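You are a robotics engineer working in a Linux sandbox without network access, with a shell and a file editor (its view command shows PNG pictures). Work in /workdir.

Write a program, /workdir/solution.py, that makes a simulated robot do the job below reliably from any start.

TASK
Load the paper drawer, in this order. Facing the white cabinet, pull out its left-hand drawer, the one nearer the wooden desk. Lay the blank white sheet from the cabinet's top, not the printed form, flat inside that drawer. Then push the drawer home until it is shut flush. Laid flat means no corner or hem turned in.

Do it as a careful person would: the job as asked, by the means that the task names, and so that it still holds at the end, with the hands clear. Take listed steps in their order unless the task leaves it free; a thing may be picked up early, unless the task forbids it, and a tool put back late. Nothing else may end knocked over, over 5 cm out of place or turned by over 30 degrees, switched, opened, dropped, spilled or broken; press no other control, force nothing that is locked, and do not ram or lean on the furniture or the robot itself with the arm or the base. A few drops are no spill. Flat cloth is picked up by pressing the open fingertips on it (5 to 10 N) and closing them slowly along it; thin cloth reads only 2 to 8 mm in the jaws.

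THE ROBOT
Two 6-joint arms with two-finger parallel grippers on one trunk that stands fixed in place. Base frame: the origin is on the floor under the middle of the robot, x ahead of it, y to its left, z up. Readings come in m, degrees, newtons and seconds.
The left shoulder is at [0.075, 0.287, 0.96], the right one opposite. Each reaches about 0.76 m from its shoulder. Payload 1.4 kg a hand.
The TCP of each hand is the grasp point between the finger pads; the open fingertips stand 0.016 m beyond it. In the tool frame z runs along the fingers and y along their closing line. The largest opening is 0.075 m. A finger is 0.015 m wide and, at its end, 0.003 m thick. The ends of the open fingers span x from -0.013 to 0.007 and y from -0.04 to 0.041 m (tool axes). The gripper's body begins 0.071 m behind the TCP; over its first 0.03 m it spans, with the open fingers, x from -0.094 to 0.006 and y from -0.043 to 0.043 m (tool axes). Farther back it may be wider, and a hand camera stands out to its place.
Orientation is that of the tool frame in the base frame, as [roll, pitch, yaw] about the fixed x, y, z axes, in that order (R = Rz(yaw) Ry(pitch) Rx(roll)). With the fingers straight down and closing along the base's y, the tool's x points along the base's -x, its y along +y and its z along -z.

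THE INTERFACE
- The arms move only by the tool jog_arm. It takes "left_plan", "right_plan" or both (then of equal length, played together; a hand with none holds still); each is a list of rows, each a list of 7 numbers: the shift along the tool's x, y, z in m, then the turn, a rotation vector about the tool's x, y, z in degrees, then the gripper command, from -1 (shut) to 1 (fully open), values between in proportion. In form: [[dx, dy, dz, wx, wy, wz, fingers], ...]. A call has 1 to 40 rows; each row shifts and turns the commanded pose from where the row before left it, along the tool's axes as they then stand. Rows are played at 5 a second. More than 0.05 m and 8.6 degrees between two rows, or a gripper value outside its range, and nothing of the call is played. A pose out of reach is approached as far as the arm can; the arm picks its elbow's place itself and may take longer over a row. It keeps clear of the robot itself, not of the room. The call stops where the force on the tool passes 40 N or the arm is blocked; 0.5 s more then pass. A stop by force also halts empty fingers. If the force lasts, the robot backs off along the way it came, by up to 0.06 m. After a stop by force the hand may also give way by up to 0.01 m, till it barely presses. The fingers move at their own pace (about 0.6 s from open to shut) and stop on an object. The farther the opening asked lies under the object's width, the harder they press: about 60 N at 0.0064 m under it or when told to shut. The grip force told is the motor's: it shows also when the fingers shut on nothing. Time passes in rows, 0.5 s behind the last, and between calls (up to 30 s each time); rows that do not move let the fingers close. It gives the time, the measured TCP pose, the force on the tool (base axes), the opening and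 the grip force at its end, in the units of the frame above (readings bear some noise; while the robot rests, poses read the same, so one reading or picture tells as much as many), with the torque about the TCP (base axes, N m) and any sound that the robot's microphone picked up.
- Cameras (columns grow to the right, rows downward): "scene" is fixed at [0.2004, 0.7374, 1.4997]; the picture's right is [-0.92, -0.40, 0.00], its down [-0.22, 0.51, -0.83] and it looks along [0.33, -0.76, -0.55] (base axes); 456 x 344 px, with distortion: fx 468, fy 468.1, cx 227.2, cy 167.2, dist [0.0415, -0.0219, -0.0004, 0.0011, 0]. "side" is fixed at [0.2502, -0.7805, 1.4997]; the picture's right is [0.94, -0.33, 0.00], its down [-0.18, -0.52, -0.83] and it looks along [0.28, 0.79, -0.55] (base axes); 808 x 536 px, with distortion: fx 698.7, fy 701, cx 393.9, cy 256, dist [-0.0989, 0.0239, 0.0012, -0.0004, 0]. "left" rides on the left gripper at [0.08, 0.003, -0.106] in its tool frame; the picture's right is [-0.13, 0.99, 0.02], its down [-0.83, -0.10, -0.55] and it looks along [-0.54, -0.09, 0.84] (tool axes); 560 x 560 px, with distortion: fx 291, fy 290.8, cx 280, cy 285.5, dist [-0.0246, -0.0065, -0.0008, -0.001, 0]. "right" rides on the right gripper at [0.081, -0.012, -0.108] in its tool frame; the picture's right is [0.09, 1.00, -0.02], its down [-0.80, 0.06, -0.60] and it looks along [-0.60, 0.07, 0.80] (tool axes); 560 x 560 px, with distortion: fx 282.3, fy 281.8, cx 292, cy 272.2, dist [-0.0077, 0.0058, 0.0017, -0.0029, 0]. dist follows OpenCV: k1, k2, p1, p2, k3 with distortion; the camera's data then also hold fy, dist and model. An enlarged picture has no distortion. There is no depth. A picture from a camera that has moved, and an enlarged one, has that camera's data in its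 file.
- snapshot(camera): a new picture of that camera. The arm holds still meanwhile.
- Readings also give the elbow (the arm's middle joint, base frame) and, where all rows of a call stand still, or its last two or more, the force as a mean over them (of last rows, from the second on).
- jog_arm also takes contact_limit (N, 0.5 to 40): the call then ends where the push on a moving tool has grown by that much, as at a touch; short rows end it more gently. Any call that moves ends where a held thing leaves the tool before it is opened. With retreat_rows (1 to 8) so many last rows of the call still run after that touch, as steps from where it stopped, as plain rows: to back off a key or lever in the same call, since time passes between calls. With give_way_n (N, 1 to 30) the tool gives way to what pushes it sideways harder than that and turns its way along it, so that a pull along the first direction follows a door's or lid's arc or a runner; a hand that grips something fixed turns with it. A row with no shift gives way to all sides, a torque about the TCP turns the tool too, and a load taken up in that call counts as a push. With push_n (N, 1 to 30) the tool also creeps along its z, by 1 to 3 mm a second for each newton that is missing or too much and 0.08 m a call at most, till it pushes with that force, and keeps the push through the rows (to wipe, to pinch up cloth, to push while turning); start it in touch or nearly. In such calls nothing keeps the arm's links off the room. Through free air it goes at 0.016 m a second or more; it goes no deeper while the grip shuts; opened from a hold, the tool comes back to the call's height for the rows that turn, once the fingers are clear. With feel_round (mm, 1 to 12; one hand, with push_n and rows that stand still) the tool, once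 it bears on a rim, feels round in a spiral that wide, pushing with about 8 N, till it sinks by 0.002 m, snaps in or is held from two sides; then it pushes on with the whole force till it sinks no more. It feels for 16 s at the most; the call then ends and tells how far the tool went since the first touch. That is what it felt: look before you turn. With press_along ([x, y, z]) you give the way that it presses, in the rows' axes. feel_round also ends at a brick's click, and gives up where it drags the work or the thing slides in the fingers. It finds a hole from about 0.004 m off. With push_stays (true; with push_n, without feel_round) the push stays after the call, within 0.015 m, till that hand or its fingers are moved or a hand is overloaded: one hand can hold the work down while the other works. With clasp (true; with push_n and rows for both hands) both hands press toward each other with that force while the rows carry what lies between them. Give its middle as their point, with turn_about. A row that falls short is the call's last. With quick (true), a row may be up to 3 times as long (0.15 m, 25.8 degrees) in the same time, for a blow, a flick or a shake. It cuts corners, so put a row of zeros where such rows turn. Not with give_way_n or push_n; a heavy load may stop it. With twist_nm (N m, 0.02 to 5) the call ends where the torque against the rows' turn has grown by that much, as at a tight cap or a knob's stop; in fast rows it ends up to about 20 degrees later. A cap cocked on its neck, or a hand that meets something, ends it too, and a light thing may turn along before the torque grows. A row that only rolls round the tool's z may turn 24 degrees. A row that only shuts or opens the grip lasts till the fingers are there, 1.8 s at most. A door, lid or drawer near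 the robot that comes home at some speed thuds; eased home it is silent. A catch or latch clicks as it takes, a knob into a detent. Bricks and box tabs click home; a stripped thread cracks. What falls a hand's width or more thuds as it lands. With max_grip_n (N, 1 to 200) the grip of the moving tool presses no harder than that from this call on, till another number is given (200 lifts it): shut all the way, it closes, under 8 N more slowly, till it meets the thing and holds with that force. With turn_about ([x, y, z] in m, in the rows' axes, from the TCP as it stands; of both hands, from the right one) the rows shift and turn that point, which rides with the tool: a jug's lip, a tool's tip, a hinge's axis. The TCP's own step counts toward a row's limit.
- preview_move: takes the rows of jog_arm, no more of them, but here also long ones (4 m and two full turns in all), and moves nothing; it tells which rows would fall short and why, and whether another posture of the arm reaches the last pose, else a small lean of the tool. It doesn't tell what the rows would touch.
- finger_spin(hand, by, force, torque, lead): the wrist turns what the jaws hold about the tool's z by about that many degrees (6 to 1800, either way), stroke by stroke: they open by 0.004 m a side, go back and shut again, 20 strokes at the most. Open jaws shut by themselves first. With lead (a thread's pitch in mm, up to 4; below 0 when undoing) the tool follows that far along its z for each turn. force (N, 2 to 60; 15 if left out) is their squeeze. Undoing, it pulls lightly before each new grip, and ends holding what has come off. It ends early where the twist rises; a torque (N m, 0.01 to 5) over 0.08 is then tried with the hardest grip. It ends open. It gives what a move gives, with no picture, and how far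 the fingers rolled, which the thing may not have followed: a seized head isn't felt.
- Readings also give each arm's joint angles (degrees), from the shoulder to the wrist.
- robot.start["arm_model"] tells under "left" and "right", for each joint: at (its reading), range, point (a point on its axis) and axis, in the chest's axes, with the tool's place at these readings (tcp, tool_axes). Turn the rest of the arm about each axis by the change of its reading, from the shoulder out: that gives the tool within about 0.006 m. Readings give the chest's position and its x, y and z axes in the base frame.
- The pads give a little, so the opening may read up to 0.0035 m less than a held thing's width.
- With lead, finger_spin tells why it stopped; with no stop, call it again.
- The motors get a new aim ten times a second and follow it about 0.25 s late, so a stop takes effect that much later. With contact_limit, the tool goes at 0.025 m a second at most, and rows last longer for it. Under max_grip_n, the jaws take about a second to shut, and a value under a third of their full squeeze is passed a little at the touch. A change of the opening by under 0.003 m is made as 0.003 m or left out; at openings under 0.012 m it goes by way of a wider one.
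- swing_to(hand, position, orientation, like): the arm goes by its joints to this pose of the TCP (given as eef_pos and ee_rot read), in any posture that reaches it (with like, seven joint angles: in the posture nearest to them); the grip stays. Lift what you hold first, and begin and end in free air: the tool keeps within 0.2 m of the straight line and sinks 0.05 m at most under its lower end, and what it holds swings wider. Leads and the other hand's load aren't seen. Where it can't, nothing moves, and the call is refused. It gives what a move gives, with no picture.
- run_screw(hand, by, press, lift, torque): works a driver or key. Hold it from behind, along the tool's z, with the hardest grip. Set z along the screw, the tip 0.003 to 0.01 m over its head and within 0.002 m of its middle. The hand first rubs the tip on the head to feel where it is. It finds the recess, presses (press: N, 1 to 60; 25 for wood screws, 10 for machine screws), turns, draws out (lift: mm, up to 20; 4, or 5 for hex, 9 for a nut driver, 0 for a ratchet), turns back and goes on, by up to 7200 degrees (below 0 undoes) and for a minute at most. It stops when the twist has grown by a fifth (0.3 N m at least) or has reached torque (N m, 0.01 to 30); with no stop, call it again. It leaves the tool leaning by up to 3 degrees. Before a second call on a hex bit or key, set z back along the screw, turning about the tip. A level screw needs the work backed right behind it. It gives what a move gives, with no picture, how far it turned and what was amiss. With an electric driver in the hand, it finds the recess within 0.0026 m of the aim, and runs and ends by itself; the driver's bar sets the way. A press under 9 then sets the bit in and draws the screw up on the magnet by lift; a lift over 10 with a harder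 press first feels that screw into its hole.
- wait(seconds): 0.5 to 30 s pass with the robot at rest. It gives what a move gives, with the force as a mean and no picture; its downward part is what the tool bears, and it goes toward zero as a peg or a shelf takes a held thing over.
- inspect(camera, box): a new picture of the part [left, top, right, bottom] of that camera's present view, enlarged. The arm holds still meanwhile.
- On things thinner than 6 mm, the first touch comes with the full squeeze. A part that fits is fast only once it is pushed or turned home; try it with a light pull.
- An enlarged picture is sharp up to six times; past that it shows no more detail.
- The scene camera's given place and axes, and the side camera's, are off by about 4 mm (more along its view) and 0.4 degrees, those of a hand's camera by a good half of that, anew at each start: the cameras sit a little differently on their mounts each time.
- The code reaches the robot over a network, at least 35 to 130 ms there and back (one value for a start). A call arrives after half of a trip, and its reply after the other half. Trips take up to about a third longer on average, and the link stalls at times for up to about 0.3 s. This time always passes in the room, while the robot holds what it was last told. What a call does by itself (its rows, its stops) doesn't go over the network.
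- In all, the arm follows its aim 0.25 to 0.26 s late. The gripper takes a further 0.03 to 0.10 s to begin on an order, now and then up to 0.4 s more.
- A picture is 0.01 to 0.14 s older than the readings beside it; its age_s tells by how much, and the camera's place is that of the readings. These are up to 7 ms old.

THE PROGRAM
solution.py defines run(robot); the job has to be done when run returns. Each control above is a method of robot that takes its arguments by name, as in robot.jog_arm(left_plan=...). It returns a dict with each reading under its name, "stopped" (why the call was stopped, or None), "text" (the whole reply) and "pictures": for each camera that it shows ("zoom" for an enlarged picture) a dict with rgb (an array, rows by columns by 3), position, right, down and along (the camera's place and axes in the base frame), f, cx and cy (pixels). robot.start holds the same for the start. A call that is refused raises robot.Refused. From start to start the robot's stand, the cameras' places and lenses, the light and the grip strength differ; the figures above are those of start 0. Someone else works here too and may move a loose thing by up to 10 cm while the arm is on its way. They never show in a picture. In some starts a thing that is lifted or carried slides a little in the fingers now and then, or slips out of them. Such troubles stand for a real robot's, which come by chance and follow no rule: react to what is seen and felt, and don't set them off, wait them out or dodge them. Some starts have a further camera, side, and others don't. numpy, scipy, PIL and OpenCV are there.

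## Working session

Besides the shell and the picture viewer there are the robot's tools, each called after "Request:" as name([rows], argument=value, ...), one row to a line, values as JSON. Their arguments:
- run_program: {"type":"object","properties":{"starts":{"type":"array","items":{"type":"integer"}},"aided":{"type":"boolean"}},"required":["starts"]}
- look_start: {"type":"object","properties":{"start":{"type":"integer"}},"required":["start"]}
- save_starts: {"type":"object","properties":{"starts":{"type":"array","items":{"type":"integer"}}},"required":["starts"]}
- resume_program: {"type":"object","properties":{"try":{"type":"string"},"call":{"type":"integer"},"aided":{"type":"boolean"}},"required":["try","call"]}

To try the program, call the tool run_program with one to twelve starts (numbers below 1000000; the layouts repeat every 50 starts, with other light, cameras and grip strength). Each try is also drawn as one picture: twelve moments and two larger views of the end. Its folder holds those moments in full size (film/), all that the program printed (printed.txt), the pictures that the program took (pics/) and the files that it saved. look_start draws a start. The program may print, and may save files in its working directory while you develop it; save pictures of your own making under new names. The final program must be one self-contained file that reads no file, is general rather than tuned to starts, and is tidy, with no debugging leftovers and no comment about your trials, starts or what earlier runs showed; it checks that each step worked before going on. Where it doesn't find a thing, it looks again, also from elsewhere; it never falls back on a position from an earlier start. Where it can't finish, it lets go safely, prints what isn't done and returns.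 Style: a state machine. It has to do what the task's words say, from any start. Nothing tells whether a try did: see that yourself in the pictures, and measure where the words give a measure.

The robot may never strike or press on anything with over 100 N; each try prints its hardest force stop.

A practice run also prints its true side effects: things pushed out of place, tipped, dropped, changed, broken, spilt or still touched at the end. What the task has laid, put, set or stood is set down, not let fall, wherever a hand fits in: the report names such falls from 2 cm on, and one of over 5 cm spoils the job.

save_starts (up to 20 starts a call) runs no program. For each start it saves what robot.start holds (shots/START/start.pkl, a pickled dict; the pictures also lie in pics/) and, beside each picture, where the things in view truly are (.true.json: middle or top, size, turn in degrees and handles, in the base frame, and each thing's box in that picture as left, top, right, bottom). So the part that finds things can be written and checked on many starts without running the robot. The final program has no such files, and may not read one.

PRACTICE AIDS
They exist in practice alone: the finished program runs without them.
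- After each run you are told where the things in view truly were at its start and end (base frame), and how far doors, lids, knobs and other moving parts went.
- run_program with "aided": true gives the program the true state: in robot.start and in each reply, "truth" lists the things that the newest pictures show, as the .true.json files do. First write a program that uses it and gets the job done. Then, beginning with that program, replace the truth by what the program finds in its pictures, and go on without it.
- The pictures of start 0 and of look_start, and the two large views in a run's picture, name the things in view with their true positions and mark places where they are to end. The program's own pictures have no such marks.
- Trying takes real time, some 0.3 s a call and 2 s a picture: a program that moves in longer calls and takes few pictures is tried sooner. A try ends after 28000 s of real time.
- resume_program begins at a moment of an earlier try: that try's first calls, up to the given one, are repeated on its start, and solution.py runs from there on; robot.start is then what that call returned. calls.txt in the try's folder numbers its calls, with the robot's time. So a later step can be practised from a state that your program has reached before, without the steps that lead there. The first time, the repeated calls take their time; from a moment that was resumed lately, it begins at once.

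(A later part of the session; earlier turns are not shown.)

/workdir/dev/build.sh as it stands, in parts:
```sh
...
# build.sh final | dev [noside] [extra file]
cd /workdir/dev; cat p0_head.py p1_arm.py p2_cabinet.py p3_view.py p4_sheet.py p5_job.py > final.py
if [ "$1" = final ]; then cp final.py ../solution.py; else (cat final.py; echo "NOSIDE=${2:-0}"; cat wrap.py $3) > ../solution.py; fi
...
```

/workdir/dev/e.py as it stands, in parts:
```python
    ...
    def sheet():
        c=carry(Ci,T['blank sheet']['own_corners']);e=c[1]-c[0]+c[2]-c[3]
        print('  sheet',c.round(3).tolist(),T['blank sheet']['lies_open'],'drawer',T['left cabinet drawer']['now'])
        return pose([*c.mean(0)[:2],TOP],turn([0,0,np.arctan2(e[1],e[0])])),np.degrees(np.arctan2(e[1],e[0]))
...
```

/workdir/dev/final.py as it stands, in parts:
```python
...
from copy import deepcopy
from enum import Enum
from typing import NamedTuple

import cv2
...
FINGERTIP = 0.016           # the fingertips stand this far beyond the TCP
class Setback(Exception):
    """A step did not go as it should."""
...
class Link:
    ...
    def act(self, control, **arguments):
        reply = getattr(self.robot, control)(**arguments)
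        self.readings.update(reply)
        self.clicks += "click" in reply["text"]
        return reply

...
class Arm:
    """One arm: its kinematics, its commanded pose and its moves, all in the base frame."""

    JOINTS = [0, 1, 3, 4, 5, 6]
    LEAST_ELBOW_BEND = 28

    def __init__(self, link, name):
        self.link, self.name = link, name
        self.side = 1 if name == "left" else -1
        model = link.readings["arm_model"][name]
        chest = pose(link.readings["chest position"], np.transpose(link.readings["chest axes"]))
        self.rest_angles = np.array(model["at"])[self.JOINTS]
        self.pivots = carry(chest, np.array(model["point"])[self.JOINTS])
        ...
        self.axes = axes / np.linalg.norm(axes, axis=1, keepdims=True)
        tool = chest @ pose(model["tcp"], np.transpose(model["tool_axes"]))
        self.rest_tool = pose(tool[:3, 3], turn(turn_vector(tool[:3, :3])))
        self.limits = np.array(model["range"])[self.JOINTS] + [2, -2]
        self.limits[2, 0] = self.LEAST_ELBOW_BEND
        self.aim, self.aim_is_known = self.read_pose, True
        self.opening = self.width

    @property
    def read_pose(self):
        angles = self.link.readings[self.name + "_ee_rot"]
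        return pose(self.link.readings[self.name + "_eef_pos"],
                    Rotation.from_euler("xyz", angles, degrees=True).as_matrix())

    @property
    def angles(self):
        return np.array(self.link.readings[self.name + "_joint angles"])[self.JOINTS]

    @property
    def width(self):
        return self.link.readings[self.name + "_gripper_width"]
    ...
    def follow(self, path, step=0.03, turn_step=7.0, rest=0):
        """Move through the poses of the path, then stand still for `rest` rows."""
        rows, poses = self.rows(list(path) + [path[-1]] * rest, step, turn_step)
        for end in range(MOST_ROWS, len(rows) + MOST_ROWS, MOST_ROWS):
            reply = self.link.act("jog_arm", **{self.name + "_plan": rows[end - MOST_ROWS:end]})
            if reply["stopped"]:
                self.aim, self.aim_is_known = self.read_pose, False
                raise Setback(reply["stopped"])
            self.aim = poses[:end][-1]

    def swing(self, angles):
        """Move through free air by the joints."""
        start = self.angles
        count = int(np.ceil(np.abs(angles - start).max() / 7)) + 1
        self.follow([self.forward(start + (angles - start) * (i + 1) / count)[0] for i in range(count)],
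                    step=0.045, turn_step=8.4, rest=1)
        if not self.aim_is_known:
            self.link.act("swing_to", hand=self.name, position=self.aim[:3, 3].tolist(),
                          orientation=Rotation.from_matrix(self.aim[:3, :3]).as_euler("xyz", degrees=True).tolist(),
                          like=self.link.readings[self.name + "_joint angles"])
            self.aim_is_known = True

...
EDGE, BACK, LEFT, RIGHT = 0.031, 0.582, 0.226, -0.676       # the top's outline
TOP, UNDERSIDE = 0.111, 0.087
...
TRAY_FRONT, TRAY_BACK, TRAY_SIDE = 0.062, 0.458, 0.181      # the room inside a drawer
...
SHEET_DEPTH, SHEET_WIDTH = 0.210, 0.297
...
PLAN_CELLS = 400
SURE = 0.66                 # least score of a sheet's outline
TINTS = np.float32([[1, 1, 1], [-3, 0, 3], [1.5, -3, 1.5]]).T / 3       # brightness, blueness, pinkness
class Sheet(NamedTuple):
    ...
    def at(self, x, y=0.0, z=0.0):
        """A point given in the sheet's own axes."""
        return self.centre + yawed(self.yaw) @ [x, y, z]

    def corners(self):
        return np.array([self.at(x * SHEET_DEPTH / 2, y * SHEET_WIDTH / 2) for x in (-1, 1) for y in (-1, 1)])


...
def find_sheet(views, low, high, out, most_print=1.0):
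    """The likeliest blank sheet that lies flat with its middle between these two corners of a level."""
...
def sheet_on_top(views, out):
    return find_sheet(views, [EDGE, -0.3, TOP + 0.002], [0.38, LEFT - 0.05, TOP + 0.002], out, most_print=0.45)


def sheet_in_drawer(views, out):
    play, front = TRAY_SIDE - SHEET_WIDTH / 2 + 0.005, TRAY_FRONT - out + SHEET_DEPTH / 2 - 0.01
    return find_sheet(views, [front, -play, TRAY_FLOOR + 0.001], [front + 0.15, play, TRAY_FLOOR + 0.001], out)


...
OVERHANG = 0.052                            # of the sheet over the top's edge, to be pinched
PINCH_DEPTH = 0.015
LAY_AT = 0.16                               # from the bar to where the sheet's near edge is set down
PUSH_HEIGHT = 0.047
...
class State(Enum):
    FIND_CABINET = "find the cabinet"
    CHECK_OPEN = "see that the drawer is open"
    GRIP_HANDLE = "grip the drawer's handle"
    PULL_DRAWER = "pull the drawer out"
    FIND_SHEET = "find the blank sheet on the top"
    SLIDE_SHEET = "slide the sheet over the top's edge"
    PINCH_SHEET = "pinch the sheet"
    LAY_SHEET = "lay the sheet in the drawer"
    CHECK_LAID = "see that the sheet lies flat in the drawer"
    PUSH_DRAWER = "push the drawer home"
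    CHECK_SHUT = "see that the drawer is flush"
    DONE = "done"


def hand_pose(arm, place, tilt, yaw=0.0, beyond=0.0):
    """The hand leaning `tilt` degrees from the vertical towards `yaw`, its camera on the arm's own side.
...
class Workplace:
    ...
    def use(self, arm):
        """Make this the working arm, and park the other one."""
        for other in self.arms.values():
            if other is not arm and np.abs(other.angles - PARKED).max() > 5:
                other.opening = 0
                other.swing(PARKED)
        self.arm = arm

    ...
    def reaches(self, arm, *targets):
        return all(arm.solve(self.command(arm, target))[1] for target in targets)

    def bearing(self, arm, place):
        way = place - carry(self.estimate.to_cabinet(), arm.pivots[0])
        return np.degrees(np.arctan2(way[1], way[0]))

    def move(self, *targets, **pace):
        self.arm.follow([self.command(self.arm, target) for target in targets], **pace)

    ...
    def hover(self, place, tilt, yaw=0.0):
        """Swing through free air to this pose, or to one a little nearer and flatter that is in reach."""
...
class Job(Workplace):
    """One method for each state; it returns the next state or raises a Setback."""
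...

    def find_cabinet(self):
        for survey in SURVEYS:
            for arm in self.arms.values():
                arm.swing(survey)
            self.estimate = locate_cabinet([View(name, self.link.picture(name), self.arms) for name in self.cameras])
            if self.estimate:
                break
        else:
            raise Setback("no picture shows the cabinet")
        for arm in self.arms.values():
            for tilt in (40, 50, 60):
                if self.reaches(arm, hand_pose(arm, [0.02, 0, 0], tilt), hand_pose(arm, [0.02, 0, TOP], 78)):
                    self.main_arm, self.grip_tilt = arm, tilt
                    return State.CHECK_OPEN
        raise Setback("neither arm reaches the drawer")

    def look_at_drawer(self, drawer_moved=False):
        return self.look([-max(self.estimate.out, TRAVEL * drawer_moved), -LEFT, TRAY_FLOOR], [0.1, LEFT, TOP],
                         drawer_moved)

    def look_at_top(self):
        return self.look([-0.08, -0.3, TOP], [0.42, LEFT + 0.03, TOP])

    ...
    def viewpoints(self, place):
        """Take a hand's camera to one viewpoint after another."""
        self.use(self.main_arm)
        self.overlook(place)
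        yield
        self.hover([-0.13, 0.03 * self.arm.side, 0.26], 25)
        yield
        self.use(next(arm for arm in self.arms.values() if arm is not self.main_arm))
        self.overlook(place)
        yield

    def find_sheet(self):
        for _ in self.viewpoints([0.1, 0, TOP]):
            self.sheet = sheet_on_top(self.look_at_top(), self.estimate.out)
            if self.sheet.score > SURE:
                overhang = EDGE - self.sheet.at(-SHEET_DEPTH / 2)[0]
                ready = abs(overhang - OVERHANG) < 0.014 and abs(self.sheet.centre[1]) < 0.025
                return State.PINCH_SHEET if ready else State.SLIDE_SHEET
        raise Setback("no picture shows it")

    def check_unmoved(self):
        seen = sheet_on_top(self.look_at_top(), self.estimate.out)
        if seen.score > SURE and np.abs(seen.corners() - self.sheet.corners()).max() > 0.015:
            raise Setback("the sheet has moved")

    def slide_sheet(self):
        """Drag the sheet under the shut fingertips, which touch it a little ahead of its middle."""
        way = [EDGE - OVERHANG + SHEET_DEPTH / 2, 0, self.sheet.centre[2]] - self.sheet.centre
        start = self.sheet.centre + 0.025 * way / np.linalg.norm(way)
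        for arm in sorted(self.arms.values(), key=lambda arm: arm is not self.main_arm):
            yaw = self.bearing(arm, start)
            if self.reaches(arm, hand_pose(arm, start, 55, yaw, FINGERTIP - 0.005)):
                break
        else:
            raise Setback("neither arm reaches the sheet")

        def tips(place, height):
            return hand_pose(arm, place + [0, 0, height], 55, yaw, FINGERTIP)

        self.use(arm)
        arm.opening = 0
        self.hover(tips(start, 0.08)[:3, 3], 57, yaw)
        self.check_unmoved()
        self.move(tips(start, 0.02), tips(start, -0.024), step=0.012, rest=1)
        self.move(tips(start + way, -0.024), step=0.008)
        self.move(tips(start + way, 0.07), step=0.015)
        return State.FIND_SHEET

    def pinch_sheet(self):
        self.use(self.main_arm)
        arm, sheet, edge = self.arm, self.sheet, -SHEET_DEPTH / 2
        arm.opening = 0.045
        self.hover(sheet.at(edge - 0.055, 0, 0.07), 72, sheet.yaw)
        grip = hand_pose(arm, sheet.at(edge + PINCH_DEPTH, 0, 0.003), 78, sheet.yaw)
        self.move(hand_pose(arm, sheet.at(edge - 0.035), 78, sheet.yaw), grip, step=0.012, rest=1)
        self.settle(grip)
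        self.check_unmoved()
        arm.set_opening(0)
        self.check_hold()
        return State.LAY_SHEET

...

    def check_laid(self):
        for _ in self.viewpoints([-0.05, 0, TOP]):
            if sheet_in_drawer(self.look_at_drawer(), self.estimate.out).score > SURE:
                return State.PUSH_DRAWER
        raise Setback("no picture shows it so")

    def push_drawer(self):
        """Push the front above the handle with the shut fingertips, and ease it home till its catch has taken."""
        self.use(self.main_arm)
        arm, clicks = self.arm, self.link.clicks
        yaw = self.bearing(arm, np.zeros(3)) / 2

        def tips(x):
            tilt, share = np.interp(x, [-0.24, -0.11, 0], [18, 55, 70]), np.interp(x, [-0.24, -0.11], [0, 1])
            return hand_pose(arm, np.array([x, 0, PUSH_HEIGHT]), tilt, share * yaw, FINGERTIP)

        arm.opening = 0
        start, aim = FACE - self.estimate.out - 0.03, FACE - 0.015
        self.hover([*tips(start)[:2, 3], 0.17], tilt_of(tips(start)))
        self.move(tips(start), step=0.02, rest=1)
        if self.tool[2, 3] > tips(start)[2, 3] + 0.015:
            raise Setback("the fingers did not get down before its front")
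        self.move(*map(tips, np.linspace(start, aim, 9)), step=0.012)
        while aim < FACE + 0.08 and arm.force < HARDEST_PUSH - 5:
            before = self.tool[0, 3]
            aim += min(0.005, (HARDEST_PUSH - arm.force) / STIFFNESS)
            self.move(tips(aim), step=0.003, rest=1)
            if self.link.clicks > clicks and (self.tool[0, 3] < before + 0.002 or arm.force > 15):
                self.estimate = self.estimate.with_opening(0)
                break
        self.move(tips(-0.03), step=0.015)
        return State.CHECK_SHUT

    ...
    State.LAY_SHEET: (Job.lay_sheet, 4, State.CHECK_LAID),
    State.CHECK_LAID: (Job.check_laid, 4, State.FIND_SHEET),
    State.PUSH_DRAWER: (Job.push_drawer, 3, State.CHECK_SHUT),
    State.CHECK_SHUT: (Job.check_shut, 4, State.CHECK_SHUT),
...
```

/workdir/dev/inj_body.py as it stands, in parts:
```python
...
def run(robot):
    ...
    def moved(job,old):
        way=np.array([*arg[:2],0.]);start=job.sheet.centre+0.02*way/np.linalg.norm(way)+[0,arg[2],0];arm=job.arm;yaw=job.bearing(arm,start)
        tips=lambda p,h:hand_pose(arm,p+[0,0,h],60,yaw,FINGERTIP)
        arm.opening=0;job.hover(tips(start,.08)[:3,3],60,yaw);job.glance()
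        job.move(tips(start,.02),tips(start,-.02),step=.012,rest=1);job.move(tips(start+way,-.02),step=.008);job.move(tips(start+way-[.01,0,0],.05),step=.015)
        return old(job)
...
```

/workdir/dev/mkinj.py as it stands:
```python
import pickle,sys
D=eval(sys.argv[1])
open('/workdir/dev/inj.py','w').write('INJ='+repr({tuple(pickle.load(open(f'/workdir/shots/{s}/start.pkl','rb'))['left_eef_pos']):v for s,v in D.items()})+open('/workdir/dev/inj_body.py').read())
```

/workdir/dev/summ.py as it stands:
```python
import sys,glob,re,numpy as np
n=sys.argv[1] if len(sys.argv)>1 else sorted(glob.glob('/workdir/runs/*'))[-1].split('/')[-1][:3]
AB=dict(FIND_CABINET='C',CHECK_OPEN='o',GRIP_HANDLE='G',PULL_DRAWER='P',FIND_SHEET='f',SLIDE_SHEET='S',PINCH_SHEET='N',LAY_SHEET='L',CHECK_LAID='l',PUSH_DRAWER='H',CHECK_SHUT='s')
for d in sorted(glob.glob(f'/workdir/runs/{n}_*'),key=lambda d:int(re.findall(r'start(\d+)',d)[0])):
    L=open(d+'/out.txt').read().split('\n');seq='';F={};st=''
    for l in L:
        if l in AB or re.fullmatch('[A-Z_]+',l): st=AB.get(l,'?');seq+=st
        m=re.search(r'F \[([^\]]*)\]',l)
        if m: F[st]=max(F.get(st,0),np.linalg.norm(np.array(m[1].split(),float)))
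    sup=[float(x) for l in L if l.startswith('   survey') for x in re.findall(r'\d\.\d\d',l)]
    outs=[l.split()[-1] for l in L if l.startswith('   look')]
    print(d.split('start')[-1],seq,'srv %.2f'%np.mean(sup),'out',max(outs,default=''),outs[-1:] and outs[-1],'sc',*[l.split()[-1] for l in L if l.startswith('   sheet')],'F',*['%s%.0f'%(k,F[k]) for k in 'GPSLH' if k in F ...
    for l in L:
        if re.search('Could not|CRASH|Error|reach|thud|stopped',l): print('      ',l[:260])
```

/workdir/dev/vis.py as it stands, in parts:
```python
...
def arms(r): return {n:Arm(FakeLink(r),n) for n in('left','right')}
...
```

```bash
cd /workdir/dev && python3 summ.py
```

```text
9 CoGPofSfNfNfNfNfNf srv 0.81 out 0.2864 0.2863 sc 1.25 0.76 1.20 1.12 1.09 1.09 1.08 1.45 F G9 P18 S7 Not done cpu 61
          80.1 l [0.075 0.022 0.217] tilt 81 q [ 40.  84.  16.  -0.  93. -88.] F [-2. -0.  3.] 0.0  ['left hand out of reach, approached as far as the arm can: row 1 (row 1: the arm is stretched; short by 0.008 m and 1.0 degrees)']
          80.9 l [0.074 0.022 0.211] tilt 80 q [ 40.  84.  16.   0.  93. -88.] F [-3.  1.  3.] 0.0  ['left hand out of reach, approached as far as the arm can: row 1 (row 1: the arm is stretched; short by 0.007 m and 0.0 degrees)']
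          88.5 l [-0.631  0.131  0.222] tilt 62 q [ -70.  -35.  143.   69.   28. -115.] F [ 5.  0. -2.] 0.0  ['left hand out of reach, approached as far as the arm can: row 27 (row 27: joint 6 at its end (1 is at the shoulder); short by 0.021 m and 3.0 degrees)']
          106.3 l [-0.63   0.129  0.223] tilt 62 q [ -70.  -34.  143.   68.   28. -115.] F [4. 0. 1.] 0.0  ['left hand out of reach, approached as far as the arm can: row 1 (row 1: joint 6 at its end (1 is at the shoulder); short by 0.039 m and 5.0 degrees)']
          111.2 l [-0.632  0.133  0.222] tilt 62 q [ -70.  -33.  143.   68.   28. -115.] F [3. 2. 1.] 0.0449  ['left hand out of reach, approached as far as the arm can: row 1 (row 1: joint 6 at its end (1 is at the shoulder); short by 0.037 m and 3.0 degrees)']
       Could not pinch the sheet: the hand did not get to its place.
          116.7 l [-0.639  0.093  0.165] tilt 62 q [ -81.  -43.  158.   67.   28. -113.] F [ 7.  1. -0.] 0.0449  ['left hand out of reach, approached as far as the arm can: row 9 (row 9: joint 6 at its end (1 is at the shoulder); short by 0.014 m and 1.0 degrees)']
          117.5 l [-0.641  0.093  0.166] tilt 62 q [ -82.  -42.  158.   67.   28. -114.] F [ 8.  2. -2.] 0.0449  ['left hand out of reach, approached as far as the arm can: row 1 (row 1: joint 6 at its end (1 is at the shoulder); short by 0.01 m and 1.0 degrees)']
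          119.6 l [-0.641  0.093  0.166] tilt 62 q [ -82.  -41.  158.   67.   28. -114.] F [ 5.  2. -1.] 0.0449  ['left hand out of reach, approached as far as the arm can: row 1 (row 1: joint 6 at its end (1 is at the shoulder); short by 0.014 m and 0.0 degrees)']
          120.4 l [-0.642  0.092  0.164] tilt 62 q [ -82.  -42.  158.   67.   29. -114.] F [ 2.  1. -2.] 0.0449  ['left hand out of reach, approached as far as the arm can: row 1 (row 1: joint 6 at its end (1 is at the shoulder); short by 0.017 m and 5.0 degrees)']
          125.2 l [-0.645  0.095  0.163] tilt 62 q [ -82.  -40.  158.   66.   29. -114.] F [ 4.  1. -0.] 0.0449  ['left hand out of reach, approached as far as the arm can: row 1 (row 1: joint 6 at its end (1 is at the shoulder); short by 0.04 m and 3.0 degrees)']
          126.2 l [-0.639  0.093  0.156] tilt 62 q [ -80.  -49.  162.   62.   29. -110.] F [-3. -1.  2.] 0.0449  ["left hand out of reach, approached as far as the arm can: row 2 (row 2: the arm would meet the robot's body; short by 0.007 m and 1.0 degrees)"]
       Could not pinch the sheet: the hand did not get to its place.
          127.0 l [-0.64   0.083  0.153] tilt 62 q [ -84.  -44.  161.   68.   28. -113.] F [ 6.  3. -1.] 0.0449  ['left hand out of reach, approached as far as the arm can: row 1 (row 1: joint 6 at its end (1 is at the shoulder); short by 0.005 m and 1.0 degrees)']
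          127.7 l [-0.642  0.085  0.154] tilt 62 q [ -84.  -44.  161.   67.   29. -113.] F [ 3.  2. -1.] 0.0449  ['left hand out of reach, approached as far as the arm can: row 1 (row 1: joint 6 at its end (1 is at the shoulder); short by 0.01 m and 1.0 degrees)']
          129.9 l [-0.642  0.085  0.156] tilt 62 q [ -84.  -44.  160.   68.   29. -113.] F [1. 3. 1.] 0.0449  ['left hand out of reach, approached as far as the arm can: row 1 (row 1: joint 6 at its end (1 is at the shoulder); short by 0.013 m and 0.0 degrees)']
          130.8 l [-0.625  0.1    0.135] tilt 60 q [-68. -49. 166.  44.  32. -86.] F [-4.  1.  2.] 0.0449  ["left hand out of reach, approached as far as the arm can: row 2 (row 2: the arm would meet the robot's body; short by 0.023 m and 4.0 degrees)"]
          135.6 l [-0.625  0.1    0.135] tilt 60 q [-68. -49. 166.  44.  32. -86.] F [-3.  1.  2.] 0.0449  ["left hand out of reach, approached as far as the arm can: row 1 (row 1: the arm would meet the robot's body; short by 0.043 m and 3.0 degrees)"]
          136.4 l [-0.625  0.1    0.135] tilt 60 q [-68. -49. 166.  44.  32. -86.] F [-1.  0.  1.] 0.0449  ["left hand out of reach, approached as far as the arm can: row 1 (row 1: the arm would meet the robot's body; short by 0.01 m and 1.0 degrees)"]
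       Could not pinch the sheet: the hand did not get to its place.
          137.8 l [-0.651  0.075  0.138] tilt 58 q [ -87.  -36.  160.   68.   33. -114.] F [ 5.  2. -2.] 0.0449  ['left hand out of reach, approached as far as the arm can: row 4 (row 4: joint 6 at its end (1 is at the shoulder); short by 0.011 m and 1.0 degrees)']
          138.6 l [-0.653  0.076  0.138] tilt 58 q [ -88.  -35.  160.   68.   34. -114.] F [ 6.  2. -1.] 0.0449  ['left hand out of reach, approached as far as the arm can: row 1 (row 1: joint 6 at its end (1 is at the shoulder); short by 0.01 m and 1.0 degrees)']
          140.7 l [-0.654  0.076  0.139] tilt 58 q [ -88.  -34.  159.   68.   34. -114.] F [ 7.  3. -1.] 0.0449  ['left hand out of reach, approached as far as the arm can: row 1 (row 1: joint 6 at its end (1 is at the shoulder); short by 0.015 m and 0.0 degrees)']
          141.5 l [-0.656  0.08   0.128] tilt 56 q [ -85.  -34.  161.   62.   35. -110.] F [-2. -0.  2.] 0.0449  ["left hand out of reach, approached as far as the arm can: row 1 (row 1: the arm would meet the robot's body; short by 0.012 m and 3.0 degrees)"]
          146.2 l [-0.656  0.08   0.127] tilt 56 q [ -85.  -34.  161.   62.   35. -110.] F [-0. -1.  2.] 0.0449  ["left hand out of reach, approached as far as the arm can: row 1 (row 1: the arm would meet the robot's body; short by 0.043 m and 2.0 degrees)"]
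          147.7 l [-0.656  0.08   0.127] tilt 56 q [ -85.  -34.  161.   62.   35. -110.] F [ 0. -0.  1.] 0.0449  ["left hand out of reach, approached as far as the arm can: row 1 (row 1: the arm would meet the robot's body; short by 0.01 m and 1.0 degrees)"]
       Could not pinch the sheet: the hand did not get to its place.
          148.7 l [-0.662  0.069  0.127] tilt 55 q [ -90.  -30.  160.   67.   37. -115.] F [ 5.  2. -2.] 0.0449  ['left hand out of reach, approached as far as the arm can: row 2 (row 2: joint 6 at its end (1 is at the shoulder); short by 0.012 m and 1.0 degrees)']
          149.4 l [-0.664  0.069  0.127] tilt 55 q [ -91.  -29.  159.   68.   37. -115.] F [ 5.  2. -1.] 0.0449  ['left hand out of reach, approached as far as the arm can: row 1 (row 1: joint 6 at its end (1 is at the shoulder); short by 0.01 m and 1.0 degrees)']
          151.5 l [-0.666  0.069  0.127] tilt 55 q [ -91.  -29.  159.   68.   37. -115.] F [ 0.  2. -0.] 0.0449  ['left hand out of reach, approached as far as the arm can: row 1 (row 1: joint 6 at its end (1 is at the shoulder); short by 0.015 m and 0.0 degrees)']
          152.3 l [-0.666  0.074  0.121] tilt 54 q [ -89.  -29.  160.   64.   38. -114.] F [-4. -1.  0.] 0.0449  ["left hand out of reach, approached as far as the arm can: row 1 (row 1: the arm would meet the robot's body; short by 0.033 m and 3.0 degrees)"]
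          156.9 l [-0.666  0.074  0.121] tilt 54 q [ -89.  -29.  160.   64.   38. -114.] F [-2. -1.  0.] 0.0449  ["left hand out of reach, approached as far as the arm can: row 1 (row 1: the arm would meet the robot's body; short by 0.042 m and 2.0 degrees)"]
          158.6 l [-0.645  0.083  0.142] tilt 55 q [-77. -44. 160.  60.  35. -92.] F [-2.  1.  0.] 0.0449  ["left hand out of reach, approached as far as the arm can: row 1 (row 1: the arm would meet the robot's body; short by 0.008 m and 1.0 degrees)"]
       Could not pinch the sheet: the hand did not get to its place.
          159.6 l [-0.655  0.071  0.146] tilt 55 q [ -87.  -39.  158.   71.   35. -106.] F [ 5.  0. -2.] 0.0449  ["left hand out of reach, approached as far as the arm can: row 2 (row 2: the arm would meet the robot's body; short by 0.004 m and 1.0 degrees)"]
          160.4 l [-0.655  0.071  0.146] tilt 55 q [ -87.  -39.  158.   71.   35. -106.] F [ 3. -0. -2.] 0.0449  ["left hand out of reach, approached as far as the arm can: row 1 (row 1: the arm would meet the robot's body; short by 0.012 m and 2.0 degrees)"]
          162.5 l [-0.655  0.071  0.146] tilt 55 q [ -87.  -39.  158.   71.   35. -106.] F [ 3.  1. -1.] 0.0449  ["left hand out of reach, approached as far as the arm can: row 1 (row 1: the arm would meet the robot's body; short by 0.015 m and 0.0 degrees)"]
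          163.4 l [-0.653  0.075  0.139] tilt 54 q [ -83.  -39.  159.   65.   36. -100.] F [-3. -1.  1.] 0.0449  ["left hand out of reach, approached as far as the arm can: row 1 (row 1: the arm would meet the robot's body; short by 0.016 m and 2.0 degrees)"]
          167.8 l [-0.662  0.074  0.125] tilt 55 q [ -89.  -32.  160.   64.   36. -108.] F [-1.  0.  2.] 0.0449  ["left hand out of reach, approached as far as the arm can: row 2 (row 2: the arm would meet the robot's body; short by 0.008 m and 1.0 degrees)"]
          170.1 l [-0.668  0.066  0.13 ] tilt 55 q [ -95.  -29.  159.   70.   37. -115.] F [ 5.  2. -0.] 0.0449  ['left hand out of reach, approached as far as the arm can: row 2 (row 2: joint 6 at its end (1 is at the shoulder); short by 0.014 m and 0.0 degrees)']
          171.4 l [-0.671  0.07   0.123] tilt 55 q [ -94.  -28.  159.   66.   37. -115.] F [-0.  1.  2.] 0.0  ["left hand out of reach, approached as far as the arm can: row 1 (row 1: the arm would meet the robot's body; short by 0.023 m and 1.0 degrees)"]
25 CoGPofSfSfNfNfNfNfNf srv 0.85 out 0.2777 0.2773 sc 1.09 0.99 1.16 0.92 1.05 1.05 1.06 1.06 1.06 1.06 F G7 P18 S11 Not done cpu 68
          81.3 l [0.202 0.008 0.122] tilt 62 q [ 28.  86.  16.  16.  94. -86.] F [ 1. -0.  1.] 0.0  ['left hand out of reach, approached as far as the arm can: row 4 (row 4: the arm is stretched; short by 0.003 m and 0.0 degrees)']
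       Could not slide the sheet over the top's edge: the sheet has moved.
       Could not pinch the sheet: the hand did not get to its place.
       Could not pinch the sheet: the hand did not get to its place.
       Could not pinch the sheet: the hand did not get to its place.
       Could not pinch the sheet: the hand did not get to its place.
       Could not pinch the sheet: the hand did not get to its place.
26 CoGPofSfSfNLlHs srv 0.79 out 0.2887 0.0002 sc 1.25 1.02 1.23 1.18 1.26 1.08 1.25 F G6 P20 S8 L6 H12 Done: th cpu 63
          83.6 l [ 0.16  -0.106  0.129] tilt 64 q [ 34.  88.  17.  15.  98. -84.] F [-3.  3.  3.] 0.0  ['left hand out of reach, approached as far as the arm can: row 13 (row 13: the arm is stretched; short by 0.007 m and 0.0 degrees)']
       Could not slide the sheet over the top's edge: the sheet has moved.
27 CoGPofSfSfNLlHs srv 0.85 out 0.2716 -0.0003 sc 1.31 1.05 1.25 1.20 1.44 1.20 1.32 F G6 P18 S7 L5 H10 Done: th cpu 66
       Could not slide the sheet over the top's edge: the sheet has moved.
28 CoGPofSfSfNfNfNfNfNf srv 0.79 out 0.2864 0.2852 sc 0.82 0.75 0.75 0.53 0.97 0.95 0.95 0.94 0.94 0.96 F G8 P13 S10 Not done cpu 67
          84.0 l [0.215 0.085 0.125] tilt 63 q [ 24.  88.  16.  15.  93. -87.] F [-3.  1.  4.] 0.0  ['left hand out of reach, approached as far as the arm can: row 5 (row 5: the arm is stretched; short by 0.004 m and 0.0 degrees)']
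       Could not slide the sheet over the top's edge: the sheet has moved.
       Could not pinch the sheet: the hand did not get to its place.
       Could not pinch the sheet: the hand did not get to its place.
       Could not pinch the sheet: the hand did not get to its place.
       Could not pinch the sheet: the hand did not get to its place.
       Could not pinch the sheet: the hand did not get to its place.
29 CoGPofSfNlfSfNLlHs srv 0.82 out 0.2611 0.0001 sc 1.14 1.11 1.33 1.20 0.61 0.47 0.66 0.90 0.79 1.30 0.95 1.36 F G5 P23 S8 L6 H12 Done: th cpu 80
          52.4 l [-0.265 -0.004 -0.001] tilt 21 q [ 68.  40. 111.  20. 108. -20.] F [ 8. -2. -4.] 0.0094  ["left hand out of reach, approached as far as the arm can: row 1 (row 1: the arm would meet the robot's body; short by 0.003 m and 0.0 degrees)"]
       Could not lay the sheet in the drawer: injected slip.
       Could not see that the sheet lies flat in the drawer: no picture shows it so.
30 CoGPofSfNlHs srv 0.78 out 0.2587 -0.0002 sc 1.28 1.19 1.35 1.07 1.30 F G5 P23 S5 H10 Done: th cpu 58
       Could not lay the sheet in the drawer: injected slip.
33 CoGPofSfNlHs srv 0.84 out 0.2498 0.0004 sc 1.38 1.36 1.48 1.22 1.29 F G5 P18 S4 H14 Done: th cpu 55
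       Could not lay the sheet in the drawer: injected slip.
34 CoGPofSfNlHs srv 0.81 out 0.2658 0.0003 sc 1.39 1.34 1.37 1.25 1.46 F G2 P17 S5 H11 Done: th cpu 55
       Could not lay the sheet in the drawer: injected slip.
36 CoGoGPofSfNLlHs srv 0.83 out 0.2748 0.0006 sc 1.05 0.82 1.15 0.85 1.11 F G6 P11 S6 L6 H17 Done: th cpu 68
       Could not pull the drawer out: injected bar slip.
```

```bash
cd /workdir/dev && sed -i "s/if re.search('Could not|CRASH|Error|reach|thud|stopped',l): print('      ',l\[:260\])/if re.search('Could not|CRASH|Error|reach|thud|stopped',l) and (k:=k+1)<7: print('      ',l[:200])/; s/^    for l in L:\n        if re.search/X/; s/seq='';F={}/k=0;seq='';F={}/" summ.py; for s in 9 25 28; do echo == $s; sed -n '/SLIDE_SHEET/,$p' ../runs/019_start$s/out.txt | cut -c1-135 | head -$([ $s = 9 ] && echo 20 || echo 34) | grep -v "look"; done; echo == 29;  sed -n '/LAY_SHEET/,/PINCH/p' ../runs/019_start29/out.txt | cut -c1-135 | head -42
```

```text
== 9
SLIDE_SHEET
   88.5 l [-0.631  0.131  0.222] tilt 62 q [ -70.  -35.  143.   69.   28. -115.] F [ 5.  0. -2.] 0.0  ['left hand out of reach, approac
   91.5 r [ 0.131 -0.01   0.205] tilt 56 q [ 12.  46.  72.   9.  93. -87.] F [-4. -6. -1.] 0.0  
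   sheet [0.167 0.004 0.113] yaw 3.6 score 0.76
   98.0 r [ 0.138 -0.     0.125] tilt 59 q [ 12.  55.  75.  -7.  93. -87.] F [-0. -1.  4.] 0.0  
   TRUE [[0.077, -0.145, 0.116], [0.286, -0.131, 0.113], [0.266, 0.166, 0.113], [0.056, 0.151, 0.116]] 1.0 0.2864
   100.8 r [ 0.063 -0.004  0.125] tilt 60 q [ 20.  47.  93. -17. 101. -83.] F [3. 4. 0.] 0.0  
   TRUE [[0.002, -0.148, 0.116], [0.212, -0.136, 0.113], [0.194, 0.16, 0.113], [-0.015, 0.148, 0.115]] 1.0 0.2864
   102.7 r [ 0.052 -0.015  0.181] tilt 54 q [ 20.  38.  88.   3. 100. -83.] F [-0. -1. -2.] 0.0  
   TRUE [[0.001, -0.161, 0.116], [0.209, -0.139, 0.113], [0.178, 0.156, 0.113], [-0.03, 0.133, 0.112]] 1.0 0.2864
FIND_SHEET
   105.5 r [-0.045 -0.346  0.356] tilt 42 q [ -8. -20. 100.  61.  80. -45.] F [3. 2. 4.] 0.0  
   106.3 l [-0.63   0.129  0.223] tilt 62 q [ -70.  -34.  143.   68.   28. -115.] F [4. 0. 1.] 0.0  ['left hand out of reach, approache
   sheet [ 0.089 -0.004  0.113] yaw 6.0 score 1.20
PINCH_SHEET
   111.2 l [-0.632  0.133  0.222] tilt 62 q [ -70.  -33.  143.   68.   28. -115.] F [3. 2. 1.] 0.0449  ['left hand out of reach, approa
   114.3 l [-0.555  0.133  0.166] tilt 67 q [-32. -58. 172.   8.  50. -56.] F [-2. -0.  2.] 0.0449  
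Could not pinch the sheet: the hand did not get to its place.
== 25
SLIDE_SHEET
   85.1 l [0.054 0.006 0.199] tilt 57 q [ 35.  37.  88.  -1.  97. -83.] F [ 8. -6. -2.] 0.0  
   sheet [0.183 0.003 0.113] yaw 3.6 score 0.99
Could not slide the sheet over the top's edge: the sheet has moved.
FIND_SHEET
   92.3 l [-0.197  0.108  0.379] tilt 32 q [34.  4. 68. 77. 92.  4.] F [ 3. -3.  3.] 0.0  
   sheet [0.183 0.003 0.113] yaw 3.6 score 1.16
SLIDE_SHEET
   99.7 l [0.067 0.005 0.208] tilt 57 q [ 35.  39.  81.   3.  96. -82.] F [-9.  6. -1.] 0.0  
   sheet [0.184 0.001 0.113] yaw 3.6 score 0.92
   106.1 l [ 0.074 -0.     0.122] tilt 58 q [ 35.  50.  85. -12.  96. -82.] F [-1.  1.  3.] 0.0  
   TRUE [[0.092, -0.154, 0.116], [0.302, -0.143, 0.112], [0.285, 0.154, 0.112], [0.075, 0.142, 0.116]] 1.0 0.2771
   109.3 l [-0.029  0.003  0.094] tilt 54 q [ 42.  39. 111. -23. 102. -78.] F [ 6. -4. -4.] 0.0  
   TRUE [[-0.016, -0.148, 0.093], [0.189, -0.137, 0.112], [0.174, 0.16, 0.112], [-0.03, 0.148, 0.085]] 0.98 0.2771
   111.2 l [-0.031  0.004  0.187] tilt 54 q [ 42.  26. 107.  -5. 102. -78.] F [ 1.  0. -4.] 0.0  
   TRUE [[-0.02, -0.148, 0.113], [0.19, -0.136, 0.112], [0.175, 0.16, 0.112], [-0.035, 0.149, 0.108]] 1.0 0.2771
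FIND_SHEET
   115.0 l [-0.197  0.107  0.378] tilt 32 q [34.  4. 68. 77. 92.  4.] F [-1. -0. -4.] 0.0  
   sheet [0.075 0.006 0.113] yaw 3.6 score 1.05
PINCH_SHEET
   122.8 l [-0.161 -0.005  0.189] tilt 72 q [ 65.  25. 119. -15. 149. -52.] F [ 0. -0.  2.] 0.0452  
   126.0 l [-0.094 -0.001  0.121] tilt 78 q [ 57.  45. 115. -47. 146. -68.] F [-3.  2.  3.] 0.0452  
Could not pinch the sheet: the hand did not get to its place.
   127.9 l [-0.168 -0.002  0.122] tilt 77 q [ 67.  39. 126. -46. 153. -60.] F [ 3. -4. -5.] 0.0452  
   129.3 l [-0.168 -0.002  0.122] tilt 77 q [ 67.  39. 126. -46. 153. -60.] F [ 1. -2. -3.] 0.0452  
   131.2 l [-0.215 -0.003  0.196] tilt 77 q [ 73.  22. 126. -18. 159. -50.] F [ 2.  1. -3.] 0.0452  
FIND_SHEET
   135.4 l [-0.198  0.107  0.376] tilt 32 q [34.  4. 70. 76. 92.  4.] F [ 2. -2.  1.] 0.0452  
   sheet [0.075 0.006 0.113] yaw 3.6 score 1.05
== 28
SLIDE_SHEET
   87.2 l [0.094 0.008 0.193] tilt 57 q [ 34.  54.  62.   9.  95. -86.] F [ 1. -0. -2.] 0.0  
   sheet [0.199 0.004 0.113] yaw 2.4 score 0.75
Could not slide the sheet over the top's edge: the sheet has moved.
FIND_SHEET
   94.8 l [-0.161  0.144  0.389] tilt 32 q [34. 15. 57. 79. 92.  2.] F [ 1. -0. -1.] 0.0  
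   sheet [0.196 0.004 0.113] yaw 1.2 score 0.75
SLIDE_SHEET
   101.4 l [-0.217  0.403  0.369] tilt 41 q [ -8. -27. 104.  65.  80. -45.] F [ 1. -2.  3.] 0.0  
   104.8 r [ 0.158 -0.002  0.203] tilt 57 q [ 26.  58.  50.  14.  93. -88.] F [-9. -4. -1.] 0.0  
   sheet [0.197 0.006 0.113] yaw 2.4 score 0.53
   111.8 r [ 0.164 -0.002  0.118] tilt 57 q [ 26.  66.  55.   1.  94. -88.] F [-0. -0.  2.] 0.0  
   TRUE [[0.101, -0.146, 0.116], [0.311, -0.141, 0.112], [0.303, 0.156, 0.112], [0.094, 0.15, 0.116]] 1.0 0.283
   115.4 r [ 0.061 -0.003  0.119] tilt 59 q [ 31.  46.  98. -24.  98. -85.] F [5. 2. 1.] 0.0  
   TRUE [[-0.004, -0.145, 0.116], [0.207, -0.143, 0.112], [0.203, 0.154, 0.112], [-0.007, 0.151, 0.116]] 1.0 0.283
   117.5 r [ 0.046 -0.009  0.182] tilt 54 q [ 31.  35.  95.  -5.  98. -85.] F [ 2.  0. -4.] 0.0  
   TRUE [[-0.012, -0.148, 0.115], [0.198, -0.145, 0.112], [0.193, 0.152, 0.112], [-0.017, 0.149, 0.114]] 1.0 0.283
FIND_SHEET
   120.5 r [-0.221 -0.28   0.362] tilt 38 q [ -8. -20.  99.  62.  80. -45.] F [2. 1. 2.] 0.0  
   123.3 l [-0.166  0.144  0.397] tilt 33 q [34. 14. 57. 79. 92.  3.] F [-6.  7. -8.] 0.0  
   sheet [0.088 0.002 0.113] yaw 1.2 score 0.97
PINCH_SHEET
   131.2 l [-0.105 -0.005  0.188] tilt 72 q [ 60.  44.  91.  -6. 149. -55.] F [-0.  1.  2.] 0.0455  
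   134.4 l [-0.038 -0.001  0.122] tilt 78 q [ 54.  61.  84. -32. 147. -70.] F [-3.  4.  2.] 0.0455  
Could not pinch the sheet: the hand did not get to its place.
   135.8 l [-0.072 -0.001  0.115] tilt 78 q [ 57.  59.  90. -33. 149. -67.] F [ 3. -4. -2.] 0.0455  
   137.2 l [-0.072 -0.001  0.115] tilt 78 q [ 57.  59.  90. -33. 149. -67.] F [ 3. -3. -2.] 0.0455  
   139.3 l [-0.115 -0.001  0.197] tilt 78 q [ 62.  44.  96. -19. 154. -63.] F [ 1.  1. -2.] 0.0455  
FIND_SHEET
   143.3 l [-0.161  0.142  0.39 ] tilt 33 q [34. 15. 56. 78. 92.  3.] F [ 2. -1.  0.] 0.0455  
== 29
LAY_SHEET
   198.1 l [-0.171  0.005  0.148] tilt 56 q [ 66.  25. 115.  11. 138. -35.] F [ 1. -1. -2.] 0.0016  
   TRUE [[-0.226, -0.116, 0.102], [-0.093, -0.087, -0.058], [-0.083, 0.129, -0.043], [-0.231, 0.132, 0.105]] 0.56 0.2607
   204.2 l [-0.098 -0.001 -0.021] tilt 21 q [ 48.  55.  86.  24. 103. -41.] F [-3.  3.  2.] 0.0016  
   TRUE [[-0.11, -0.148, -0.013], [0.084, -0.143, -0.059], [0.075, 0.155, -0.059], [-0.119, 0.147, -0.012]] 0.92 0.2607
   205.8 l [-0.098 -0.001 -0.021] tilt 20 q [ 48.  55.  86.  24. 103. -41.] F [-2.  2.  1.] 0.0205  
   TRUE [[-0.102, -0.147, -0.044], [0.108, -0.142, -0.059], [0.1, 0.155, -0.059], [-0.108, 0.149, -0.042]] 1.0 0.2607
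   208.1 l [-0.136 -0.001 -0.028] tilt 3 q [ 47.  59.  78.  40.  90. -40.] F [-3.  3.  1.] 0.0205  
   TRUE [[-0.103, -0.147, -0.055], [0.108, -0.142, -0.059], [0.1, 0.155, -0.059], [-0.11, 0.15, -0.055]] 1.0 0.2607
   211.2 l [-0.129  0.001  0.173] tilt 22 q [ 51.  34.  78.  55. 105. -38.] F [ 4. -5. -1.] 0.0205  
CHECK_LAID
   213.7 l [-0.124  0.06   0.377] tilt 31 q [36. 22. 46. 82. 91. -0.] F [-1. -1. -2.] 0.0205  
   look right 0.76 left 0.78 scene 0.75 out 0.2611
   sheet [-0.003  0.004 -0.058] yaw 0.0 score 1.36
PUSH_DRAWER
   220.0 l [-0.259  0.002  0.17 ] tilt 18 q [ 66.  21.  96.  56. 105. -22.] F [ 3. -3.  2.] 0.0  
   222.1 l [-0.26  -0.002  0.066] tilt 18 q [ 66.  30. 108.  34. 105. -22.] F [ 0. -1.  1.] 0.0  
   227.8 l [-0.007  0.004  0.045] tilt 68 q [ 44.  54. 115. -54. 114. -78.] F [-10.   4.   5.] 0.0  
   TRUE [[0.134, -0.147, -0.055], [0.343, -0.142, -0.059], [0.335, 0.155, -0.059], [0.126, 0.15, -0.055]] 1.0 0.025
   229.0 l [-0.003  0.004  0.045] tilt 68 q [ 44.  54. 114. -54. 114. -78.] F [-8.  2.  3.] 0.0  
   TRUE [[0.137, -0.147, -0.055], [0.347, -0.142, -0.059], [0.339, 0.154, -0.059], [0.129, 0.15, -0.055]] 1.0 0.0214
   230.3 l [0.003 0.004 0.045] tilt 68 q [ 43.  55. 113. -54. 113. -78.] F [-7.  2.  2.] 0.0  
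   TRUE [[0.144, -0.147, -0.055], [0.354, -0.142, -0.059], [0.347, 0.155, -0.059], [0.136, 0.15, -0.055]] 1.0 0.0145
   231.6 l [0.016 0.005 0.051] tilt 69 q [ 42.  55. 111. -54. 113. -78.] F [-3.  1.  1.] 0.0  ['heard: click']
   TRUE [[0.158, -0.147, -0.055], [0.368, -0.142, -0.059], [0.361, 0.155, -0.059], [0.151, 0.15, -0.055]] 1.0 0.0002
   232.8 l [0.018 0.005 0.052] tilt 69 q [ 42.  55. 111. -54. 113. -79.] F [-9.  4.  3.] 0.0  
   TRUE [[0.158, -0.147, -0.055], [0.368, -0.142, -0.059], [0.361, 0.155, -0.059], [0.151, 0.15, -0.055]] 1.0 0.0001
   234.6 l [-0.039  0.006  0.051] tilt 66 q [ 48.  50. 121. -53. 117. -75.] F [ 4. -3. -6.] 0.0  
CHECK_SHUT
   238.3 l [-0.087  0.002  0.187] tilt 40 q [ 52.  30.  88.  36. 119. -44.] F [ 4. -3. -2.] 0.0  
   look right 0.91 left 0.84 scene 0.89 out 0.0001
   250.0 l [-0.168  0.343  0.353] tilt 39 q [ -8. -20. 101.  61.  80. -45.] F [2. 0. 2.] 0.0  
Done: the blank sheet lies flat in the left drawer, and the drawer is shut.
cpu 80
```

```bash
cd /workdir/dev && python3 - <<'EOF'
def sub(f,a,b):
    s=open(f).read();assert s.count(a)==1,(f,a,s.count(a));open(f,'w').write(s.replace(a,b))
f='p1_arm.py'
sub(f,'''            self.aim = poses[:end][-1]
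''','''            self.aim = poses[:end][-1]
            self.aim_is_known &= "out of reach" not in reply["text"]
''')
sub(f,'''        """Move through free air by the joints."""
        start = self.angles
''','''        """Move through free air by the joints.  If a stop or a short row upset the commanded pose, set it anew."""
        if not self.aim_is_known:
            self.aim = self.read_pose
        start = self.angles
''')
sub(f,'''        if not self.aim_is_known:
            self.link.act("swing_to", hand=self.name, position=self.aim[:3, 3].tolist(),
                          orientation=Rotation.from_matrix(self.aim[:3, :3]).as_euler("xyz", degrees=True).tolist(),
                          like=self.link.readings[self.name + "_joint angles"])
''','''        if not self.aim_is_known or np.linalg.norm((self.read_pose - self.aim)[:3, 3]) > 0.035:
            self.link.act("swing_to", hand=self.name, position=self.aim[:3, 3].tolist(),
                          orientation=Rotation.from_matrix(self.aim[:3, :3]).as_euler("xyz", degrees=True).tolist(),
                          like=np.insert(angles, 2, 0).tolist())
''')
sub(f,'from enum import Enum\n','from enum import Enum\nfrom itertools import product\n')
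sub(f,'    JOINTS = [0, 1, 3, 4, 5, 6]\n','    JOINTS = [0, 1, 3, 4, 5, 6]     # of the seven that are read, the third does not move\n')
sub('p4_sheet.py',"SURE = 0.66                 # least score of a sheet's outline","LIKELY, SURE = 0.6, 0.75    # scores of a sheet's outline")
f='p5_job.py'
s=open(f).read()
a=s.index('    def find_sheet(self):');b=s.index('    def pinch_sheet(self):')
s=s[:a]+'''    def find_sheet(self):
        sightings = []
        for _ in self.viewpoints([0.1, 0, TOP]):
            sightings.append(sheet_on_top(self.look_at_top(), self.estimate.out))
            if sightings[-1].score > SURE:
                break
        self.sheet = max(sightings, key=lambda sheet: sheet.score)
        if self.sheet.score < LIKELY:
            raise Setback("no picture shows it")
        overhang = EDGE - self.sheet.at(-SHEET_DEPTH / 2)[0]
        ready = abs(overhang - OVERHANG) < 0.014 and abs(self.sheet.centre[1]) < 0.025
        return State.PINCH_SHEET if ready else State.SLIDE_SHEET

    def check_unmoved(self):
        seen = sheet_on_top(self.look_at_top(), self.estimate.out)
        if seen.score > SURE and np.abs(seen.corners() - self.sheet.corners()).max() > 0.015:
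            raise Setback("the sheet has moved")

    def drag(self, start, end, tilt, yaw=0.0):
        """Press the shut fingertips lightly on the sheet, take it along, and lift them off."""
        def tips(place, height):
            return hand_pose(self.arm, place + [0, 0, height], tilt, yaw, FINGERTIP)

        self.move(tips(start, 0.02), tips(start, -PRESS), step=0.012, rest=1)
        self.move(tips(end, -PRESS), step=0.008)
        self.move(tips(end, TOP + 0.07 - end[2]), step=0.015)

    def slide_sheet(self):
        """Drag the sheet by a point ahead of its middle: a little ahead, or as far as the arms' reach demands."""
        way = [EDGE - OVERHANG + SHEET_DEPTH / 2, 0, self.sheet.centre[2]] - self.sheet.centre
        for lead, arm in product((0.025, 0.055, 0.08), (self.main_arm, self.other_arm)):
            start = self.sheet.centre + lead * way / np.linalg.norm(way)
            yaw = self.bearing(arm, start)
            if self.reaches(arm, hand_pose(arm, start, 55, yaw, FINGERTIP - 0.005)):
                break
        else:
            raise Setback("neither arm reaches the sheet")
        self.use(arm)
        arm.opening = 0
        self.hover(hand_pose(arm, start + [0, 0, 0.08], 55, yaw, FINGERTIP)[:3, 3], 57, yaw)
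        self.check_unmoved()
        self.drag(start, np.maximum(start + way, [EDGE + 0.025, -1, -1]), 55, yaw)
        return State.FIND_SHEET

'''+s[b:]
a=s.index('    def check_laid(self):');b=s.index('    def push_drawer(self):')
s=s[:a]+'''    def check_laid(self):
        """The sheet's whole outline has to show on the drawer's floor, clear of the walls."""
        for _ in self.viewpoints([-0.05, 0, TOP]):
            self.sheet = sheet_in_drawer(self.look_at_drawer(), self.estimate.out)
            if self.sheet.score > SURE:
                x, y, _ = self.sheet.corners().T
                gap = min(x.min() + self.estimate.out - TRAY_FRONT, TRAY_SIDE - np.abs(y).max())
                return State.PUSH_DRAWER if gap > 0.003 else State.CENTRE_SHEET
        raise Setback("no picture shows it so")

    def centre_sheet(self):
        self.use(self.main_arm)
        self.arm.opening = 0
        way = [TRAY_FRONT + SHEET_DEPTH / 2 + 0.045 - self.estimate.out, 0, self.sheet.centre[2]] - self.sheet.centre
        start = np.minimum(self.sheet.centre, [EDGE - 0.05, 1, 1])
        self.hover([*start[:2], TOP + 0.07], 12)
        self.drag(start, start + way, 12)
        return State.CHECK_LAID

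'''+s[b:]
s=s.replace('''    PUSH_DRAWER = "push''','''    CENTRE_SHEET = "draw the sheet away from the drawer's walls"
    PUSH_DRAWER = "push''')
s=s.replace('''    State.CHECK_LAID: (Job.check_laid, 4, State.FIND_SHEET),
''','''    State.CHECK_LAID: (Job.check_laid, 5, State.FIND_SHEET),
    State.CENTRE_SHEET: (Job.centre_sheet, 3, State.CHECK_LAID),
''')
s=s.replace("self.use(next(arm for arm in self.arms.values() if arm is not self.main_arm))","self.use(self.other_arm)")
s=s.replace('''    def find_cabinet(self):''','''    @property
    def other_arm(self):
        return next(arm for arm in self.arms.values() if arm is not self.main_arm)

    def find_cabinet(self):''')
s=s.replace("PINCH_DEPTH = 0.015\n","PRESS = 0.024                               # aiming this far under a sheet, the soft arm presses a few newtons\nPINCH_DEPTH = 0.015\n")
open(f,'w').write(s)
EOF
sed -i 's/start=job.sheet.centre+0.02\*way\/np.linalg.norm(way)+\[0,arg\[2\],0\];arm=job.arm;/start=job.sheet.centre+[*arg[2:4],0];arm=job.arms[arg[4]];job.use(arm);/' inj_body.py
python3 mkinj.py "{25:('move',(.11,0,-.06,0,'left')),28:('move',(.07,0,0,.08,'left')),37:('move',(0,-.06,-.09,0,'left')),39:('move',(0,.06,-.09,0,'left')),30:('slip',3),33:('slip',4),40:('slip',2),16:('slip',3),9:('move',(.06,.07,0.01,0.01,'left')),32:('move',(.08,.06,-.02,-.015,'right'))}" && ./build.sh dev 1 inj.py;  awk 'length>120{print FILENAME": "FNR": "length}' final.py
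```

```text
1058 final.py
```

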